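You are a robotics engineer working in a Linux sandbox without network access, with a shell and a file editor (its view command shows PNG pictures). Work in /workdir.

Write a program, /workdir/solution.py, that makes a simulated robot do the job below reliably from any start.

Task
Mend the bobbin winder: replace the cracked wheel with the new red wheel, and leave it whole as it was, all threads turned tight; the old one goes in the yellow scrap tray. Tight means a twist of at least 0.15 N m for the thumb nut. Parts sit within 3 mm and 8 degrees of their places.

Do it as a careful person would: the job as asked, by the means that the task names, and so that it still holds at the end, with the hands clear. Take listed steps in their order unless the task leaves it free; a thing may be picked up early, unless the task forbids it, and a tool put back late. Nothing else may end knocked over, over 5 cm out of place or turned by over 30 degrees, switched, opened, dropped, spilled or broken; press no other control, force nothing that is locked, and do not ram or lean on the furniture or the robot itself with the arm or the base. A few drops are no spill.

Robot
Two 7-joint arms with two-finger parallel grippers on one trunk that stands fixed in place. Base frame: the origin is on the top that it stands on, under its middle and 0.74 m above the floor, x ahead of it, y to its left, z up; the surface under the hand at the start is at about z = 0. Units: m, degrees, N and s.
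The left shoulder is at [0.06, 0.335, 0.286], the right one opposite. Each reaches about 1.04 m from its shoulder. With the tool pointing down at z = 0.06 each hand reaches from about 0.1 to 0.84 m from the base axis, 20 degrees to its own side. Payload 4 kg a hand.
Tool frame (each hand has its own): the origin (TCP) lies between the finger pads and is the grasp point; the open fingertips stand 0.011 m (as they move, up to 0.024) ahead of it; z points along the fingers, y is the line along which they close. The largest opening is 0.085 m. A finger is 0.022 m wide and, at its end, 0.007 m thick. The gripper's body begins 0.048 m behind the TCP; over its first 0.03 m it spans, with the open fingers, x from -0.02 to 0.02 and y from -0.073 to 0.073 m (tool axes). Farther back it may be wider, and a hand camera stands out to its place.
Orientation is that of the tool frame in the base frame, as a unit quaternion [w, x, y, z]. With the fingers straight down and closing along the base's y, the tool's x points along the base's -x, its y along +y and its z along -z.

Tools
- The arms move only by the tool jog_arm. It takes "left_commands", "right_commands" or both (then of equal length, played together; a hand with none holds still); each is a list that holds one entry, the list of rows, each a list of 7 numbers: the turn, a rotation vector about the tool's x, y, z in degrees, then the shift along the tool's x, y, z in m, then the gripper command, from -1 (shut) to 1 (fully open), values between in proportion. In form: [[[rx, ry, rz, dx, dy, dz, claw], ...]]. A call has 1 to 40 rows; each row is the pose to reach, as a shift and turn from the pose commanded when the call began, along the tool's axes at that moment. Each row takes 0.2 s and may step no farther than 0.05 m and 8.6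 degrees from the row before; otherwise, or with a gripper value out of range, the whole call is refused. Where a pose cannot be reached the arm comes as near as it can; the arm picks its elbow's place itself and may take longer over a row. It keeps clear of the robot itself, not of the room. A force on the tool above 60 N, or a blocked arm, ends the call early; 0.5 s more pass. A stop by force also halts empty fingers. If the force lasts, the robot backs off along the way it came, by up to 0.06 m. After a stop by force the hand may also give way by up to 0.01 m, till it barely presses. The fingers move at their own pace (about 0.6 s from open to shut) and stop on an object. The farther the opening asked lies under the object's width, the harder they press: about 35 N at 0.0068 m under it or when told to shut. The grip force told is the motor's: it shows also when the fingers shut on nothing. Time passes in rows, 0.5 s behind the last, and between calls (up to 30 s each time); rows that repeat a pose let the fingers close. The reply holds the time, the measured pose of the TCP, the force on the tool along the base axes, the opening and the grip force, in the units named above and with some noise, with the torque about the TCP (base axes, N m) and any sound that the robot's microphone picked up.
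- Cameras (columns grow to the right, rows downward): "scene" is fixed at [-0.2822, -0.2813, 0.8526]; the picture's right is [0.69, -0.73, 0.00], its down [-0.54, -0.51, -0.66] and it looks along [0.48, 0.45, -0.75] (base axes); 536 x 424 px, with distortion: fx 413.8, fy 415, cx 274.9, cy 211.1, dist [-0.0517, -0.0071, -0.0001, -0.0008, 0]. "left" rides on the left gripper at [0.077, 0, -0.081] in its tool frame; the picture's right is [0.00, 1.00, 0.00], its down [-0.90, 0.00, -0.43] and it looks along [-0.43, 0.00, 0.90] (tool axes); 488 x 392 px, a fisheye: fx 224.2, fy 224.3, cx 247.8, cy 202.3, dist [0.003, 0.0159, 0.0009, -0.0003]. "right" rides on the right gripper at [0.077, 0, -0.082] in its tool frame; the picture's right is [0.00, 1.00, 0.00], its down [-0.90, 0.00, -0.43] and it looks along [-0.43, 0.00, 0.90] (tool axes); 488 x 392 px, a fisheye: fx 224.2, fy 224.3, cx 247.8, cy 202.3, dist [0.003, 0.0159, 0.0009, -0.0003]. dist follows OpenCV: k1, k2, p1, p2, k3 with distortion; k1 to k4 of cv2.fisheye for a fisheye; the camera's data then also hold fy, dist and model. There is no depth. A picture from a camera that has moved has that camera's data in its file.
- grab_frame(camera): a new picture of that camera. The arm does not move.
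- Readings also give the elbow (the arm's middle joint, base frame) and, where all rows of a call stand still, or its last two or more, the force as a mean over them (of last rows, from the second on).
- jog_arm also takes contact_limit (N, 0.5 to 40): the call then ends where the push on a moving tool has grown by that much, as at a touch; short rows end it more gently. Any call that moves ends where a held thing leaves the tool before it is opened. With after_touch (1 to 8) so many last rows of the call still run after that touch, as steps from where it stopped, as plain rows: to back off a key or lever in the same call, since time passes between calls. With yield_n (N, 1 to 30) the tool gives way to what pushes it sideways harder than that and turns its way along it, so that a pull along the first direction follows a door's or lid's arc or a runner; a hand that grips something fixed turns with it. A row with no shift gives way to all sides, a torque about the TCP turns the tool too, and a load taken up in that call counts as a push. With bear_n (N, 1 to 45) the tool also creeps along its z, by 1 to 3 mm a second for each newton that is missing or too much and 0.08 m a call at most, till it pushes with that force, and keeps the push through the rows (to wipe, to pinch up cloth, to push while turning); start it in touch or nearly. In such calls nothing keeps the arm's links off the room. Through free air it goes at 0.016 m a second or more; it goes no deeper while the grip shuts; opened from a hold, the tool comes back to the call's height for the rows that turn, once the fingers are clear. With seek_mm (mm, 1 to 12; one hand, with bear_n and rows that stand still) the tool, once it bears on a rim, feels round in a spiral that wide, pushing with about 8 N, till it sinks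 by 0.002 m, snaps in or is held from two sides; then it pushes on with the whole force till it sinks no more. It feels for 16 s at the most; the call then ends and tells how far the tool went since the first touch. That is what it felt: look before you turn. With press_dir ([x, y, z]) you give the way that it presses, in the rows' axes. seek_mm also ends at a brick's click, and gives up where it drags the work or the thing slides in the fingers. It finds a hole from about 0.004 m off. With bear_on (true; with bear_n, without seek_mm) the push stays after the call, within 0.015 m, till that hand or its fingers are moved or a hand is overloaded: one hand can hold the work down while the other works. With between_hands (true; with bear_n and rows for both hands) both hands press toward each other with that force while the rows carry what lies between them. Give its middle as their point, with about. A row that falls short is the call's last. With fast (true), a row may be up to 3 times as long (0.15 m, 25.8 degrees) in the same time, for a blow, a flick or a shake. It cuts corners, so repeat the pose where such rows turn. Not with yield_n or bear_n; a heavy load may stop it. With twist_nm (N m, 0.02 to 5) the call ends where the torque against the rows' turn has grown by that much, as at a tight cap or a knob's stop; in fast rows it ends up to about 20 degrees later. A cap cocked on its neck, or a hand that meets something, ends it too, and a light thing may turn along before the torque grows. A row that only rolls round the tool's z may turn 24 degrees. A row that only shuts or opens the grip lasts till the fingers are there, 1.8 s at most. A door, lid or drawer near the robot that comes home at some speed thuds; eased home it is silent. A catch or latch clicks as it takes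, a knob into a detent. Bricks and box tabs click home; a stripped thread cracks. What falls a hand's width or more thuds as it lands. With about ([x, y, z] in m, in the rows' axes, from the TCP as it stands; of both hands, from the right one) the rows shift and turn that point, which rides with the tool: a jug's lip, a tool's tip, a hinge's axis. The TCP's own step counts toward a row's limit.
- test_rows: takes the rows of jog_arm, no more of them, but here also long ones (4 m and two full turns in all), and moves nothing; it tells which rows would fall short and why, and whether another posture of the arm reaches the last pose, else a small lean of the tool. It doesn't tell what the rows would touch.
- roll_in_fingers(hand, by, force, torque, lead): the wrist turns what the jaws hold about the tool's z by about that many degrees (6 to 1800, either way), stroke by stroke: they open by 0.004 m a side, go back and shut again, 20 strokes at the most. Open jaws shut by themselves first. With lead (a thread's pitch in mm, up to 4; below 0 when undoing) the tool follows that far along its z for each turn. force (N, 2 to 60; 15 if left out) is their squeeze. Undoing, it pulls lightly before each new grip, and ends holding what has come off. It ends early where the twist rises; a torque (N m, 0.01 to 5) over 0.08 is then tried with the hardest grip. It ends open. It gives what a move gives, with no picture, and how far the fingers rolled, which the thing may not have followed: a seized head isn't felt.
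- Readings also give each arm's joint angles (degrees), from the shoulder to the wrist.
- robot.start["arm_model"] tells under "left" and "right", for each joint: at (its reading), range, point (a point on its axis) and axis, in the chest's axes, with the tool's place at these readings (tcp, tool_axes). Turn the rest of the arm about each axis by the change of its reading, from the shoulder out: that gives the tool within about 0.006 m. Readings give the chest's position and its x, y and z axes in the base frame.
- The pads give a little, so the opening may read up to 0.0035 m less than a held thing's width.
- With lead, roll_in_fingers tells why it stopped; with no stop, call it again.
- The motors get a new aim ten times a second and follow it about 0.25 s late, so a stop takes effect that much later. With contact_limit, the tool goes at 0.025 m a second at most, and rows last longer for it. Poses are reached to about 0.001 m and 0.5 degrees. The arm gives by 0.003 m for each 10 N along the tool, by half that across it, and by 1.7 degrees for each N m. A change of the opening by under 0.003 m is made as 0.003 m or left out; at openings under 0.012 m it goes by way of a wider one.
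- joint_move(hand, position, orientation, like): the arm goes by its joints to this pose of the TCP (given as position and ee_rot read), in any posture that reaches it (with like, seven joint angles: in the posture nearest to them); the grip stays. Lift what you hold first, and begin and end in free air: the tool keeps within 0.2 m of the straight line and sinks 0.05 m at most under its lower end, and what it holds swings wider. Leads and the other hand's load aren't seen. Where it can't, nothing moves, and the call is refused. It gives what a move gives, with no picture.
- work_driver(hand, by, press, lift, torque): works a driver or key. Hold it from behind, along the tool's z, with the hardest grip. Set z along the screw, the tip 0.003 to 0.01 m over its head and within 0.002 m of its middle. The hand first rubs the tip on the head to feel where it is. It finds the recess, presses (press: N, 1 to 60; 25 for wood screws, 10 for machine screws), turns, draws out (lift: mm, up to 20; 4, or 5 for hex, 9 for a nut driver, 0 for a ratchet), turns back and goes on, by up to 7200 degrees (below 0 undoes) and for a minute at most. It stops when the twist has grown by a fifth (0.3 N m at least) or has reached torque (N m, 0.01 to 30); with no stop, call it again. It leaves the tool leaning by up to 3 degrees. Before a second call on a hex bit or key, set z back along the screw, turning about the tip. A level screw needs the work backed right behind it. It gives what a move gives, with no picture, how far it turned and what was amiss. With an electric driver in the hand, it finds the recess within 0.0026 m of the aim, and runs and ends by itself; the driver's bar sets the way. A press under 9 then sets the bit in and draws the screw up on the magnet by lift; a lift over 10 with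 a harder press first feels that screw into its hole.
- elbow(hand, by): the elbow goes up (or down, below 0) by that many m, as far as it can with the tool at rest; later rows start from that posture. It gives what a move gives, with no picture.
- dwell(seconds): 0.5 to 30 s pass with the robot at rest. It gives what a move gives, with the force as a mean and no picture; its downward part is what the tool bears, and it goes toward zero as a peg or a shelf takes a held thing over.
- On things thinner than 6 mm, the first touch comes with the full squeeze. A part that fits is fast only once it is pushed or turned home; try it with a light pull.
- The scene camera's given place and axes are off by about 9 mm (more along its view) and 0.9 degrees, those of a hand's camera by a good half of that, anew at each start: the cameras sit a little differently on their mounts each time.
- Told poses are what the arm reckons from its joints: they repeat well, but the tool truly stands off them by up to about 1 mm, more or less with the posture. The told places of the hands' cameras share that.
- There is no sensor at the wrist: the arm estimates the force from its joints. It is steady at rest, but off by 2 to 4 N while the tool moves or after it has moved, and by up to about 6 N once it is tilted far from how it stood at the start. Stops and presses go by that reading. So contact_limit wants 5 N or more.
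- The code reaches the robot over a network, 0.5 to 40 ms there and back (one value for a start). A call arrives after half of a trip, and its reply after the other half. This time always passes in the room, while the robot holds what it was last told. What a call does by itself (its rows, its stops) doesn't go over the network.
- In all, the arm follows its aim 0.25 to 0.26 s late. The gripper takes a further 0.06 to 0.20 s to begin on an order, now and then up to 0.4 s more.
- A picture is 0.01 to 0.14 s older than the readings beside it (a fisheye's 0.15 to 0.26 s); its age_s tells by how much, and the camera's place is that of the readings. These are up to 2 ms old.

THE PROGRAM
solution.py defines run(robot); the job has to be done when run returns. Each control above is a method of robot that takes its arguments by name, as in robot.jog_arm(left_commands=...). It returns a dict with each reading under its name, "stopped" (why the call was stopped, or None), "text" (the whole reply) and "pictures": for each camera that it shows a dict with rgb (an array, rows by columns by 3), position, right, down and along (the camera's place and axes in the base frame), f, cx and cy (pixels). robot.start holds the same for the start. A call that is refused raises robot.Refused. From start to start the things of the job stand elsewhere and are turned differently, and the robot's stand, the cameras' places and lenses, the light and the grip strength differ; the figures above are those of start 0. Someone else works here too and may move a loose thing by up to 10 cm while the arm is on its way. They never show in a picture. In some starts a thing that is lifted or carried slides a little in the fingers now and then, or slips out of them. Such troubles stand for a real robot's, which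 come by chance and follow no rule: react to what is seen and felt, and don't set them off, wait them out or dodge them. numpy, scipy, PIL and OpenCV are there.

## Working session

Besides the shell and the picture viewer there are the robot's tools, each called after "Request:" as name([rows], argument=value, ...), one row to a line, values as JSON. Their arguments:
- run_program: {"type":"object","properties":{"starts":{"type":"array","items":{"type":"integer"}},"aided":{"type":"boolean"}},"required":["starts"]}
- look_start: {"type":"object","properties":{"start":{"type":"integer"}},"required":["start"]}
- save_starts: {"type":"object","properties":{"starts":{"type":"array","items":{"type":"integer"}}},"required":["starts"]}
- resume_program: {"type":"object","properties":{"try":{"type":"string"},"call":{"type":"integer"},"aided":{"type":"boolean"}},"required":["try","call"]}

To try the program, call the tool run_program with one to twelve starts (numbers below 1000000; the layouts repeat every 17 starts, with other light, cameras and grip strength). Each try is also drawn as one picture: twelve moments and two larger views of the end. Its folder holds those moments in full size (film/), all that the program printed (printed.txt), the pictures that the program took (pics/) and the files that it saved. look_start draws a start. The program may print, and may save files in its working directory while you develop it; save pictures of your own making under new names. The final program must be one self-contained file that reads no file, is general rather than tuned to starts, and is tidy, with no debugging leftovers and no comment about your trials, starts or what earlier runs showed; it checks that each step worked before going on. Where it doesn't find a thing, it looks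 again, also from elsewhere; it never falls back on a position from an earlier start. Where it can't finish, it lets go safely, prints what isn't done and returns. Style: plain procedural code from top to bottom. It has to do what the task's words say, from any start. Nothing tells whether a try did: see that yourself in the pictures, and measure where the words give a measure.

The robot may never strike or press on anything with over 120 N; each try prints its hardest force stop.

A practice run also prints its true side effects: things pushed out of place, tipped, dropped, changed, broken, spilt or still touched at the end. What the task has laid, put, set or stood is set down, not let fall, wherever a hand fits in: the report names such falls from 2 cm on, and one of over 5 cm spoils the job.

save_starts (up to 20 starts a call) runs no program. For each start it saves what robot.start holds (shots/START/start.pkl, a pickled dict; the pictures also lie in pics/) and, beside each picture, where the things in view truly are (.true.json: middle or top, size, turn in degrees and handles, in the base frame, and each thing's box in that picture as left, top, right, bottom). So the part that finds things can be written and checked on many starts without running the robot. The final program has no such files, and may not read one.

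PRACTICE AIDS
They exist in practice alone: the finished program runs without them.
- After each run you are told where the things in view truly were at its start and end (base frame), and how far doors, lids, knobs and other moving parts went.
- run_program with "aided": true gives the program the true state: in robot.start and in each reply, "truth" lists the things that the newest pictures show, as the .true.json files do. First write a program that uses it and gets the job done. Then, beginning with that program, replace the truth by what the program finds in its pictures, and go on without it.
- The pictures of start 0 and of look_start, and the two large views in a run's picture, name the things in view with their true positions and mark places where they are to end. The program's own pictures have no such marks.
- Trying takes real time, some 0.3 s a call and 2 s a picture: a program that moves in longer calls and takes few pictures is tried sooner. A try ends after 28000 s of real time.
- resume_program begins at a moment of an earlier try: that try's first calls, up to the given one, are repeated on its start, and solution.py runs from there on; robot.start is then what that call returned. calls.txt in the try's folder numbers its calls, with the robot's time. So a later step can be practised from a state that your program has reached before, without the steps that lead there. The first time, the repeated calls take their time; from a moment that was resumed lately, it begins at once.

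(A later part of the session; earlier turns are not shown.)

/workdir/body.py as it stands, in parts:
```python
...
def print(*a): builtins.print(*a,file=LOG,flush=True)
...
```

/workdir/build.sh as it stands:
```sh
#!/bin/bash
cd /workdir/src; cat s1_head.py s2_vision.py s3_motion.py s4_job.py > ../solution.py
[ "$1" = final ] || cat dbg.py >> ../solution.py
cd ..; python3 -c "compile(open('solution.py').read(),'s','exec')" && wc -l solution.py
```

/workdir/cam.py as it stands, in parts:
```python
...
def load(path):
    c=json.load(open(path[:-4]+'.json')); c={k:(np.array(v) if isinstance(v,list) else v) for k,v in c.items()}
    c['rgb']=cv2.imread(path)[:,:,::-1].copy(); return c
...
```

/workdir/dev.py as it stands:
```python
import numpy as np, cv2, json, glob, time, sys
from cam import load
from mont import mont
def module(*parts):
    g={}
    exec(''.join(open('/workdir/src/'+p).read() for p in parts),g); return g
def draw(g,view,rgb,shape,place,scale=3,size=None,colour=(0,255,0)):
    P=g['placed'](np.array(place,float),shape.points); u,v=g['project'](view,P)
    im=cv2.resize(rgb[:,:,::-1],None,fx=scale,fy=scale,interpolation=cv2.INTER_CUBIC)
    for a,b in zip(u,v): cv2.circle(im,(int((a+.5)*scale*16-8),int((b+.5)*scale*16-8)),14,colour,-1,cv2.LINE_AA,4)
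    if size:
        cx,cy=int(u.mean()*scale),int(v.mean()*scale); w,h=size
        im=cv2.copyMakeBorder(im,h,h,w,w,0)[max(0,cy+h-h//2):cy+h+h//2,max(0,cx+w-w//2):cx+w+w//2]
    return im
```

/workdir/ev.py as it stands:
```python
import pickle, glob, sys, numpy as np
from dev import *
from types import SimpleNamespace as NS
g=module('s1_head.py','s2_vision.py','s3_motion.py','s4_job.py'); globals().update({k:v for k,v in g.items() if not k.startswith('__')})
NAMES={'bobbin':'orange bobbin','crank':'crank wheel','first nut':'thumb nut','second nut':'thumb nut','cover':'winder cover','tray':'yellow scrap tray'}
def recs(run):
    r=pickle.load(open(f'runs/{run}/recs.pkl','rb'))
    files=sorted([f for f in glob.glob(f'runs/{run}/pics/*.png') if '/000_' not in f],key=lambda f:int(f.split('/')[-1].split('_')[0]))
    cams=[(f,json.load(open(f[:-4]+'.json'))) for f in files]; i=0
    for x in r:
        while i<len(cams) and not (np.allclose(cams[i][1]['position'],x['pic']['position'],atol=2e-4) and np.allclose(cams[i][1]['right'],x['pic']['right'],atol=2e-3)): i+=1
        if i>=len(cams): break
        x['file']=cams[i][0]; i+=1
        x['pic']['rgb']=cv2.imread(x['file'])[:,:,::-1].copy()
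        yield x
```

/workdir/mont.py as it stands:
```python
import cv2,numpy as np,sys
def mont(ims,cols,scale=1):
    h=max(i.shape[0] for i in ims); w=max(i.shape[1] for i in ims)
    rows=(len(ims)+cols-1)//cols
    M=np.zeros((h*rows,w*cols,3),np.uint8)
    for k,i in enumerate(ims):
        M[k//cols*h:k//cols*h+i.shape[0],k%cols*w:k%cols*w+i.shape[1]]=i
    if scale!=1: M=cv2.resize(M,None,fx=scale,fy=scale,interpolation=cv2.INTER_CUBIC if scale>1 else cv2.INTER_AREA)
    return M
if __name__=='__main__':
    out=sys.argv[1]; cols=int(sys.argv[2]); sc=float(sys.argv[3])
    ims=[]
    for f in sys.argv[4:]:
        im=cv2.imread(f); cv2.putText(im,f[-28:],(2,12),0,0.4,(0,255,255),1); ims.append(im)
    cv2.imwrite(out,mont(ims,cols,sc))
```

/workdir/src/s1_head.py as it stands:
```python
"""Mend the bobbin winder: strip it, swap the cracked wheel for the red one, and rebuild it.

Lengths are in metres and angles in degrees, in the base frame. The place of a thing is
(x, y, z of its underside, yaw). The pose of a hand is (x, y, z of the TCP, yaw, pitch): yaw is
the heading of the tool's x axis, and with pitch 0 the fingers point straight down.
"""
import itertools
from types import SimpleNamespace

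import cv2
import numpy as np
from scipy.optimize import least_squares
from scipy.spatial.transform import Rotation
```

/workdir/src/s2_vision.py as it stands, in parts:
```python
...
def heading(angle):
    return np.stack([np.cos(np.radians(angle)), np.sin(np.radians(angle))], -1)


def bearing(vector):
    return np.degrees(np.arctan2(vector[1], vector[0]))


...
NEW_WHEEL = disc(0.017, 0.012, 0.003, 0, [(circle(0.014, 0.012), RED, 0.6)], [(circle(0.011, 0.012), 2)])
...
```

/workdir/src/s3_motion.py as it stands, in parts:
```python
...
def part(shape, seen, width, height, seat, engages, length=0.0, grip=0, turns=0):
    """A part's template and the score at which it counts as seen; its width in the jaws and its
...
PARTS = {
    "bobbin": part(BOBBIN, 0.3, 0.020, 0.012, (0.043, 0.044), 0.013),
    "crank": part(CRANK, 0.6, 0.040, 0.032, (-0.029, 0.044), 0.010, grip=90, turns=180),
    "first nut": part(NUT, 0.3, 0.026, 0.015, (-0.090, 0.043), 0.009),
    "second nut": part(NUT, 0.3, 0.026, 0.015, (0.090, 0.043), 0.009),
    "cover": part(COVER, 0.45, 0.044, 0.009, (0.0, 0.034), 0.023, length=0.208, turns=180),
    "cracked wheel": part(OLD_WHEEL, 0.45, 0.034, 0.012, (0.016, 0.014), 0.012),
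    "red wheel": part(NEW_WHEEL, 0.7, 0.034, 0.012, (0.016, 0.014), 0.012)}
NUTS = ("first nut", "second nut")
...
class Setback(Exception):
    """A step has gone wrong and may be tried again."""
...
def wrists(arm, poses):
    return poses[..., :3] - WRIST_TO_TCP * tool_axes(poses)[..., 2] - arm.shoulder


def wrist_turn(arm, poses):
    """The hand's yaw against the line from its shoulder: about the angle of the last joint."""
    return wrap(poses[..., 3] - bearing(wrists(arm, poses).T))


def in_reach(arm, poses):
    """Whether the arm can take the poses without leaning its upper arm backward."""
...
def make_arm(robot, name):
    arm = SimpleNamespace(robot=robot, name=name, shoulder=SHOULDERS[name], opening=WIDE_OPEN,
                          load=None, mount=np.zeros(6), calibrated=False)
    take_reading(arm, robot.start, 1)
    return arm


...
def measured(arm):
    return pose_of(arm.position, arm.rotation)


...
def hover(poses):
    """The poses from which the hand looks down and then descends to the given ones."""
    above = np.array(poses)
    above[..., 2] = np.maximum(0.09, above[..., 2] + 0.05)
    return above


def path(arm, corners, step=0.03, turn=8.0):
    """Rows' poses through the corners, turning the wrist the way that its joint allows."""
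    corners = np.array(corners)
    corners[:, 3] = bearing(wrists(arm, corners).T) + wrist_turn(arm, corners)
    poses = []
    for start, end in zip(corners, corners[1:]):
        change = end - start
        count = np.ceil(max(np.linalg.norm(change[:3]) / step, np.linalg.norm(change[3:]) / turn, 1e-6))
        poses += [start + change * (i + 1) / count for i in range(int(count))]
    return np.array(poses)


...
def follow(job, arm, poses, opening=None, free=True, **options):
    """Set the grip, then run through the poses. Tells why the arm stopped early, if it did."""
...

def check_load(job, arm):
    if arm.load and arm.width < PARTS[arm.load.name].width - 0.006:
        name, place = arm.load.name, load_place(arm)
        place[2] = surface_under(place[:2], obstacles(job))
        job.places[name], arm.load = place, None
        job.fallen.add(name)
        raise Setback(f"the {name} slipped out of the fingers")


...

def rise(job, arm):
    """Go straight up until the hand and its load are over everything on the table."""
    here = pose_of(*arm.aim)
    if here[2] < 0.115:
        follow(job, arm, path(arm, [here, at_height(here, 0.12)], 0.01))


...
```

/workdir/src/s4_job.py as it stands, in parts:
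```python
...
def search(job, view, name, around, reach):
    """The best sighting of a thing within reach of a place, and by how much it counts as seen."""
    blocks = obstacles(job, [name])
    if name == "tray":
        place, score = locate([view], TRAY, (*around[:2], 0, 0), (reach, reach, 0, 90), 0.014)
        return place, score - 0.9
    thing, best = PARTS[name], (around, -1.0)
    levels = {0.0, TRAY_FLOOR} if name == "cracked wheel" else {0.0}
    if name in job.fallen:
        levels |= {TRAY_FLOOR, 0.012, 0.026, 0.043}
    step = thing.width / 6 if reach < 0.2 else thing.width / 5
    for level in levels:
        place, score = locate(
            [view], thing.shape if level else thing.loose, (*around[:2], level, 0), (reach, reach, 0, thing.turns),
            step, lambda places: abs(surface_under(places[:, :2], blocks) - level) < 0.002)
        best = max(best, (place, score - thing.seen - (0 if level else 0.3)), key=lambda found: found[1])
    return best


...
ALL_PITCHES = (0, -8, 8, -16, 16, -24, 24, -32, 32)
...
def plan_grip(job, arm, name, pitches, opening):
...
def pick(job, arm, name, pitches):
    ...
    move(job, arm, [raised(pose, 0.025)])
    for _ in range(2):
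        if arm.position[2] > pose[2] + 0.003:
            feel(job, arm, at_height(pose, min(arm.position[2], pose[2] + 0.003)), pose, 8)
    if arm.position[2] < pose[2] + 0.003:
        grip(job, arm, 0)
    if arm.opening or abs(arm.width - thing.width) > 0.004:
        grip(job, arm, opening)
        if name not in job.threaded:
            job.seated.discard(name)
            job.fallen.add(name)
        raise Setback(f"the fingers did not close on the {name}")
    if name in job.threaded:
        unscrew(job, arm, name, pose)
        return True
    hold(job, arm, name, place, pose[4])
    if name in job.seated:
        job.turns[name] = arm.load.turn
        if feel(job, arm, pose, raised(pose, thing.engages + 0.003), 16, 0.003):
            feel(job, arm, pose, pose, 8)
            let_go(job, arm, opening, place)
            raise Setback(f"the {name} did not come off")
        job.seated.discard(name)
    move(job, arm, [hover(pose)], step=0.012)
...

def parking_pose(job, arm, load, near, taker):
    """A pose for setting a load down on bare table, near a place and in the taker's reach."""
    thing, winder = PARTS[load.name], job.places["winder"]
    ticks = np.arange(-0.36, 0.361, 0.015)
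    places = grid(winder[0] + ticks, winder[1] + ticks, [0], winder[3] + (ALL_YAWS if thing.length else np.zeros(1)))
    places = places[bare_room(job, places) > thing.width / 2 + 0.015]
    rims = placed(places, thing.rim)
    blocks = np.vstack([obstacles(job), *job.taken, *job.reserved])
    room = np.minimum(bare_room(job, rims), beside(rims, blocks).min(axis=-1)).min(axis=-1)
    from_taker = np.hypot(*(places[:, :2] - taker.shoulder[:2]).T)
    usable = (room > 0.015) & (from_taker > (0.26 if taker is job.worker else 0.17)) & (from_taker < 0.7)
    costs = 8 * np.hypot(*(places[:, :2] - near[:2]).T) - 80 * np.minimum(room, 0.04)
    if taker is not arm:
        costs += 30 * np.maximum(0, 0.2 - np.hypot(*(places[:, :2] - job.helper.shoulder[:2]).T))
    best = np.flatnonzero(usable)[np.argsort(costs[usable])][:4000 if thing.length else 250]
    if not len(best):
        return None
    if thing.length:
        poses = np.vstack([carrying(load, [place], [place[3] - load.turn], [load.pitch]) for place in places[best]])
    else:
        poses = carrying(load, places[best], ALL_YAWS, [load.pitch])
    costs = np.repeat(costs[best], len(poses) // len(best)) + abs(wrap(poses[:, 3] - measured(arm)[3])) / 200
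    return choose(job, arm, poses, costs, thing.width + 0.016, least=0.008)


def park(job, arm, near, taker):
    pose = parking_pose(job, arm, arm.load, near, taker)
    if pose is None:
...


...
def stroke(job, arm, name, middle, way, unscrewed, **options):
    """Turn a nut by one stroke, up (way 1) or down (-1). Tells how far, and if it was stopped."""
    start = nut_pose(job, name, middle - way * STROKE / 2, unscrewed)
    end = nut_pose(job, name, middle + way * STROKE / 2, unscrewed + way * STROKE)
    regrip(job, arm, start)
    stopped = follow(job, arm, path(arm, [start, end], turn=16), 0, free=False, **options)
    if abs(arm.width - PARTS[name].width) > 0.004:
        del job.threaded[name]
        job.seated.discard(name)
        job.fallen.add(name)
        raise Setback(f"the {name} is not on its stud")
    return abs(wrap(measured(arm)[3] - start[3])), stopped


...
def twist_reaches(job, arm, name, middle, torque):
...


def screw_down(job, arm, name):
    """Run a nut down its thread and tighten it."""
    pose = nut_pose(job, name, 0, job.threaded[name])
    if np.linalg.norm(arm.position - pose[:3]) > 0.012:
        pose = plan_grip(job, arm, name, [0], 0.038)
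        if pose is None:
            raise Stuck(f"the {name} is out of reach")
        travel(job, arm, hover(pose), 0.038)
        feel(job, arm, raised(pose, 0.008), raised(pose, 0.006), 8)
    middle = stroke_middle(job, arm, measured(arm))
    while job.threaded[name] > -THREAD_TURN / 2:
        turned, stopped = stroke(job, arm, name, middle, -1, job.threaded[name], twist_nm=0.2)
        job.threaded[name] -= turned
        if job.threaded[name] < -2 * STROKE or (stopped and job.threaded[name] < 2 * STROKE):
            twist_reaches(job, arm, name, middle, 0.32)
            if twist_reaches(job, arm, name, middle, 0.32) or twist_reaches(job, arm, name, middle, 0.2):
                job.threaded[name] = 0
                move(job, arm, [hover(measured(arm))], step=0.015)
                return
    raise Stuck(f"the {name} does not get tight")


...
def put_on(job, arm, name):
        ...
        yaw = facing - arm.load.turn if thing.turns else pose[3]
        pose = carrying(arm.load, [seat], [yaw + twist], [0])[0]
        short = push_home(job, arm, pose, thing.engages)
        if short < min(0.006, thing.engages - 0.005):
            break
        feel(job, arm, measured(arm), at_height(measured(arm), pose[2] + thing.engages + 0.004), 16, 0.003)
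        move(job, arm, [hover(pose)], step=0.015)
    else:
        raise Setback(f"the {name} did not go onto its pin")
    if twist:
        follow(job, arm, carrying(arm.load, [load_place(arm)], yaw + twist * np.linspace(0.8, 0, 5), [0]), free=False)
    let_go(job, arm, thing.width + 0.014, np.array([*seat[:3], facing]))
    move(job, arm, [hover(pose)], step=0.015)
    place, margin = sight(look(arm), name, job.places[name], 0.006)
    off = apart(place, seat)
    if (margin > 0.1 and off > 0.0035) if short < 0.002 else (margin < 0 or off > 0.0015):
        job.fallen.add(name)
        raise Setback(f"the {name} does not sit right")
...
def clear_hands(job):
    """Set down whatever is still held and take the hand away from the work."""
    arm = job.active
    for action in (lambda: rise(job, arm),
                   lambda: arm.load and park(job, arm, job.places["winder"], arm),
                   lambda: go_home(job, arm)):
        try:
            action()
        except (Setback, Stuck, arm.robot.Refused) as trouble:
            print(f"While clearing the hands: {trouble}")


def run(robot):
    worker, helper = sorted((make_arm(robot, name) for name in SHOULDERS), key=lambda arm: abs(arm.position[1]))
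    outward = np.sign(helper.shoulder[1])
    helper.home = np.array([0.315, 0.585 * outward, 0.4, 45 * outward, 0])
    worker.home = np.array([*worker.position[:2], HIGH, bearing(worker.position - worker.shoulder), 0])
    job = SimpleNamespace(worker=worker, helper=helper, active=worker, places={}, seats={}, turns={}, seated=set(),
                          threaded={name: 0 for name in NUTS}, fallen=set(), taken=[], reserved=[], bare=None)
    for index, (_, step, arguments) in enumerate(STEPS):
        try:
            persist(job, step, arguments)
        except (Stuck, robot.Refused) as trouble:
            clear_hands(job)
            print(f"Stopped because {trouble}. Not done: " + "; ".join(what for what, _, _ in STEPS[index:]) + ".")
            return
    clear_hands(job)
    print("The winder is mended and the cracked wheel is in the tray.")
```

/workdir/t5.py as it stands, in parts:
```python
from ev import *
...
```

```bash
cd /workdir && sed -i "s/^        x\['file'\]=cams/        x['truth']=[t for t in x['truth'] if 'centre' in t]; x['file']=cams/" ev.py && time python3 t5.py 010_start3 010_start2 010_start1
```

```text
bobbin true [0.1, 0.22, 0.25, 0.28, 0.28, 0.29, 0.3, 0.32, 0.42]
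   false [(0.08, 'start2', 's/251_left.png', '-'), (0.07, 'start2', 's/214_left.png', '-'), (0.04, 'start3', '/248_right.png', '-'), (0.03, 'start3', '/370_right.png', '-')]
crank true [0.07, 0.23, 0.34, 0.44, 0.46, 0.49, 0.52, 0.54]
   false [(0.05, 'start3', '/383_right.png', '-'), (0.04, 'start2', 's/233_left.png', '-'), (0.03, 'start3', '/209_right.png', '-'), (0.02, 'start3', '/310_right.png', '-')]
first nut true [0.01, 0.18, 0.22, 0.22, 0.25, 0.26, 0.38, 0.41]
   false [(0.19, 'start3', '/386_right.png', 'orange bobbin'), (0.13, 'start1', 's/065_left.png', 'crank wheel'), (0.09, 'start1', 's/062_left.png', '-'), (0.03, 'start3', '/383_right.png', '-')]
cracked wheel true [0.35, 0.36, 0.4, 0.41]
   false [(0.29, 'start2', 's/214_left.png', 'red wheel'), (0.09, 'start2', 's/203_left.png', '-'), (0.08, 'start2', 's/251_left.png', 'crank wheel'), (0.08, 'start1', 's/062_left.png', 'crank wheel')]
red wheel true [0.15, 0.54, 0.55, 0.58]
   false [(-0.19, 'start3', '/226_right.png', 'orange bobbin'), (-0.21, 'start3', '/243_right.png', 'orange bobbin'), (-0.28, 'start3', '/310_right.png', 'orange bobbin'), (-0.32, 'start2', 's/210_left.png', '-')]
tray true [0.03, 0.07, 0.12, 0.12, 0.22, 0.22]
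   false [(-0.38, 'start3', '/386_right.png', '-'), (-0.4, 'start3', '/370_right.png', '-'), (-0.41, 'start3', '/310_right.png', '-'), (-0.41, 'start2', 's/228_left.png', 'drive wheel')]
cover true [0.34, 0.51, 0.55, 0.58]
   false [(0.03, 'start3', '/383_right.png', 'thumb nut'), (-0.06, 'start3', '/386_right.png', '-'), (-0.06, 'start2', 's/251_left.png', '-'), (-0.07, 'start1', 's/065_left.png', '-')]
real	0m45.358s
user	0m41.887s
sys	0m6.196s
```

```bash
cd /workdir && python3 mont.py v/a.png 3 1.3 runs/010_start3/pics/{386,383,370}_right.png runs/010_start2/pics/{251,214}_left.png runs/010_start1/pics/065_left.png
```

```text
(no output)
```

View /workdir/v/a.png

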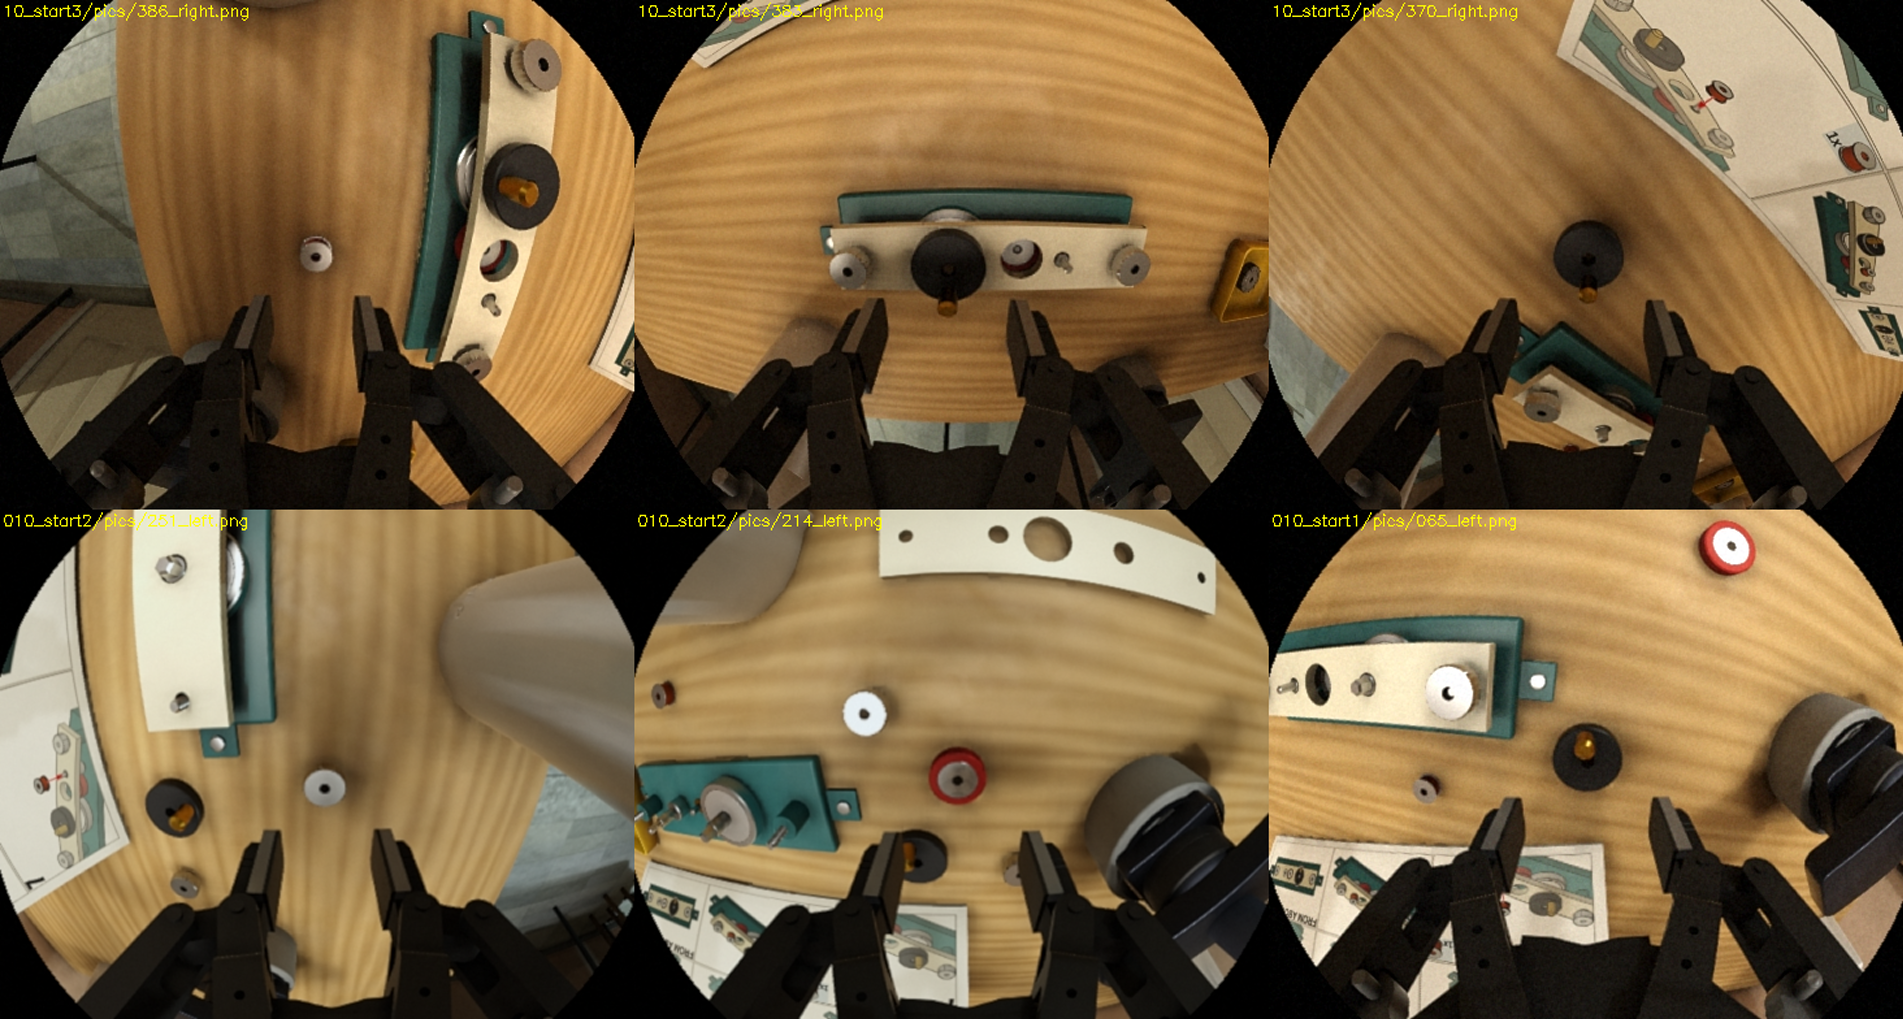

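```bash
cd /workdir && python3 - <<'E'
import re
def sub(f,a,b):
    s=open(f).read(); assert s.count(a)==1,(f,a,s.count(a)); open(f,'w').write(s.replace(a,b))
M,J='src/s3_motion.py','src/s4_job.py'
sub(M,'part(NEW_WHEEL, 0.7,','part(NEW_WHEEL, 0.6,')
sub(M,'''        job.places[name], arm.load = place, None
        job.fallen.add(name)
        raise Setback(f"the {name} slipped out of the fingers")
''','''        job.places[name], arm.load = place, None
        raise astray(job, name, "slipped out of the fingers")
''')
sub(M,'''def check_load(job, arm):''','''def astray(job, name, what):
    """Note that a part may now lie anywhere near its last place, and give the setback for it."""
    job.threaded.pop(name, None)
    job.seated.discard(name)
    job.fallen.add(name)
    return Setback(f"the {name} {what}")


def check_load(job, arm):''')
sub(J,'return place, score - 0.9','return place, score - 0.72')
sub(J,'(0 if level else 0.3))','(0.08 if level else 0.38))')
sub(J,'''        if name not in job.threaded:
            job.seated.discard(name)
            job.fallen.add(name)
        raise Setback(f"the fingers did not close on the {name}")
''','''        if name in job.threaded:
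            raise Setback(f"the fingers did not close on the {name}")
        raise astray(job, name, "was not between the fingers")
''')
sub(J,'''        del job.threaded[name]
        job.seated.discard(name)
        job.fallen.add(name)
        raise Setback(f"the {name} is not on its stud")
''','''        raise astray(job, name, "is not on its stud")
''')
sub(J,'''        job.fallen.add(name)
        raise Setback(f"the {name} does not sit right")
''','''        raise astray(job, name, "does not sit right")
''')
sub(J,'''        job.fallen.add(name)
        raise Setback(f"the {name} is not in the tray")
''','''        raise astray(job, name, "is not in the tray")
''')
sub(J,'follow(job, arm, path(arm, [start, end], turn=16), 0, free=False, **options)','follow(job, arm, np.vstack([start, path(arm, [start, end], turn=16)]), 0, free=False, **options)')
sub(J,'''    from_taker = np.hypot(*(places[:, :2] - taker.shoulder[:2]).T)
    usable = (room > 0.015) & (from_taker > (0.26 if taker is job.worker else 0.17)) & (from_taker < 0.7)
''','''    usable = ((room > 0.015) & handy(arm, places, [load.pitch, -load.pitch])
              & handy(taker, places, [0] if taker is job.worker else [0, -16, 16]))
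''')
sub(J,'''def parking_pose(''','''def handy(arm, places, pitches):
    """Whether a hand can grip at each of the places, with some reach to spare."""
    outward = bearing((places[:, :2] - arm.shoulder[:2]).T)
    poses = np.zeros((len(pitches), 2, len(places), 5))
    poses[..., :2] = places[:, :2] + np.array([-0.01, 0.01])[:, None, None] * heading(outward)
    poses[..., 2], poses[..., 3], poses[..., 4] = 0.026, outward, np.array(pitches)[:, None, None]
    return (in_reach(arm, poses) & in_reach(arm, hover(poses))).all(axis=1).any(axis=0)


def parking_pose(''')
sub('src/s2_vision.py','''def bearing(vector):
    return np.degrees(np.arctan2(vector[1], vector[0]))''','''def bearing(vector):
    return np.degrees(np.arctan2(vector[..., 1], vector[..., 0]))''')
sub(M,'bearing(wrists(arm, poses).T))','bearing(wrists(arm, poses)))')
sub(M,'bearing(wrists(arm, corners).T)','bearing(wrists(arm, corners))')
sub(J,'bearing((places[:, :2] - arm.shoulder[:2]).T)','bearing(places[:, :2] - arm.shoulder[:2])')
sub(J,'''        rise(job, arm)
    raise Setback(f"the {name} did not take the thread")''','''        rise(job, arm)
    park(job, arm, job.places["winder"], arm)
    raise Setback(f"the {name} did not take the thread")''')
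sub(J,'''    else:
        raise Setback(f"the {name} did not go onto its pin")''','''    else:
        park(job, arm, job.places["winder"], arm)
        raise Setback(f"the {name} did not go onto its pin")''')
sub(J,'''            if twist_reaches(job, arm, name, middle, 0.32) or twist_reaches(job, arm, name, middle, 0.2):''','''            if any(twist_reaches(job, arm, name, middle, torque) for torque in (0.24, 0.18)):''')
E
grep -n "bearing(" src/*.py | cut -c1-170; ./build.sh
cat > t6.py <<'E'
from ev import *
import ast
for run,pl in (('010_start1',None),('010_start11',None)):
    R=list(pickle.load(open(f'runs/{run}/recs.pkl','rb'))); u=[x for x in R if 'uses' in x][-1]['uses'][-1]
    class Rb:
        start={h+k:v for h,p in (('left',[0.24,-0.262,0.09]),('right',[0.315,-0.585,0.4])) for k,v in (('_position',p),('_ee_rot',[0,0.383,0.924,0]),('_gripper_width',0.034))}
        def test_rows(s,**k): return {'text':'every row is in reach'}
    L,Rr=make_arm(Rb(),'left'),make_arm(Rb(),'right')
    job=NS(worker=L,helper=Rr,places=u['places'],taken=[],reserved=[],bare=np.load(f'runs/{run}/bare.npy').astype(np.float32))
    L.load=NS(name='cracked wheel',offset=np.array([0,0,0.026]),turn=0,pitch=0)
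    t=time.time(); p=parking_pose(job,L,L.load,job.places['tray'],Rr); print(measured(L),p,time.time()-t)
    job.places['cracked wheel']=np.array([*p[:2],0,0]); job.seated=set()
    print(plan_grip(job,Rr,'cracked wheel',ALL_PITCHES,0.058))
E
python3 t6.py
```

```text
src/s2_vision.py:11:def bearing(vector):
src/s3_motion.py:128:    return wrap(poses[..., 3] - bearing(wrists(arm, poses)))
src/s3_motion.py:164:    return np.array([*position, bearing(axes[:, 1]) + 90, np.degrees(np.arcsin(axes[2, 0]))])
src/s3_motion.py:189:    corners[:, 3] = bearing(wrists(arm, corners)) + wrist_turn(arm, corners)
src/s4_job.py:17:        travel(job, arm, np.array([*spot, HIGH, bearing(spot - arm.shoulder[:2]) + side * turn, 0]))
src/s4_job.py:316:    outward = bearing(places[:, :2] - arm.shoulder[:2])
src/s4_job.py:680:    worker.home = np.array([*worker.position[:2], HIGH, bearing(worker.position - worker.shoulder), 0])
1350 solution.py
[ 2.40000000e-01 -2.62000000e-01  9.00000000e-02  1.34971775e+02
  0.00000000e+00] [-8.54302982e-02 -1.91084092e-01  2.60000000e-02  2.10000000e+02
  0.00000000e+00] 0.34823131561279297
[-8.43316591e-02 -1.86983916e-01  2.74742599e-02  7.50000000e+01
 -1.60000000e+01]
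[ 2.40000000e-01 -2.62000000e-01  9.00000000e-02  1.34971775e+02
  0.00000000e+00] [ 3.63398518e-01 -2.96909802e-01  2.60000000e-02  2.40000000e+02
  0.00000000e+00] 0.13765311241149902
[ 3.63398518e-01 -2.96909802e-01  2.59000000e-02  2.40000000e+02
  0.00000000e+00]
```

```bash
cd /workdir && python3 - <<'E'
def sub(f,a,b):
    s=open(f).read(); assert s.count(a)==1,(f,a,s.count(a)); open(f,'w').write(s.replace(a,b))
J='src/s4_job.py'
sub(J,'''    job = SimpleNamespace(worker=worker, helper=helper, active=worker, places={}, seats={}, turns={}, seated=set(),
                          threaded={name: 0 for name in NUTS}, fallen=set(), taken=[], reserved=[], bare=None)
''','''    job = SimpleNamespace(
        worker=worker, helper=helper, active=worker, places={}, seats={}, seated=set(), fallen=set(),
        turns={name: thing.grip for name, thing in PARTS.items()}, threaded={name: 0 for name in NUTS},
        taken=[], reserved=[], bare=None)
''')
E
./build.sh
```

```text
1352 solution.py
```

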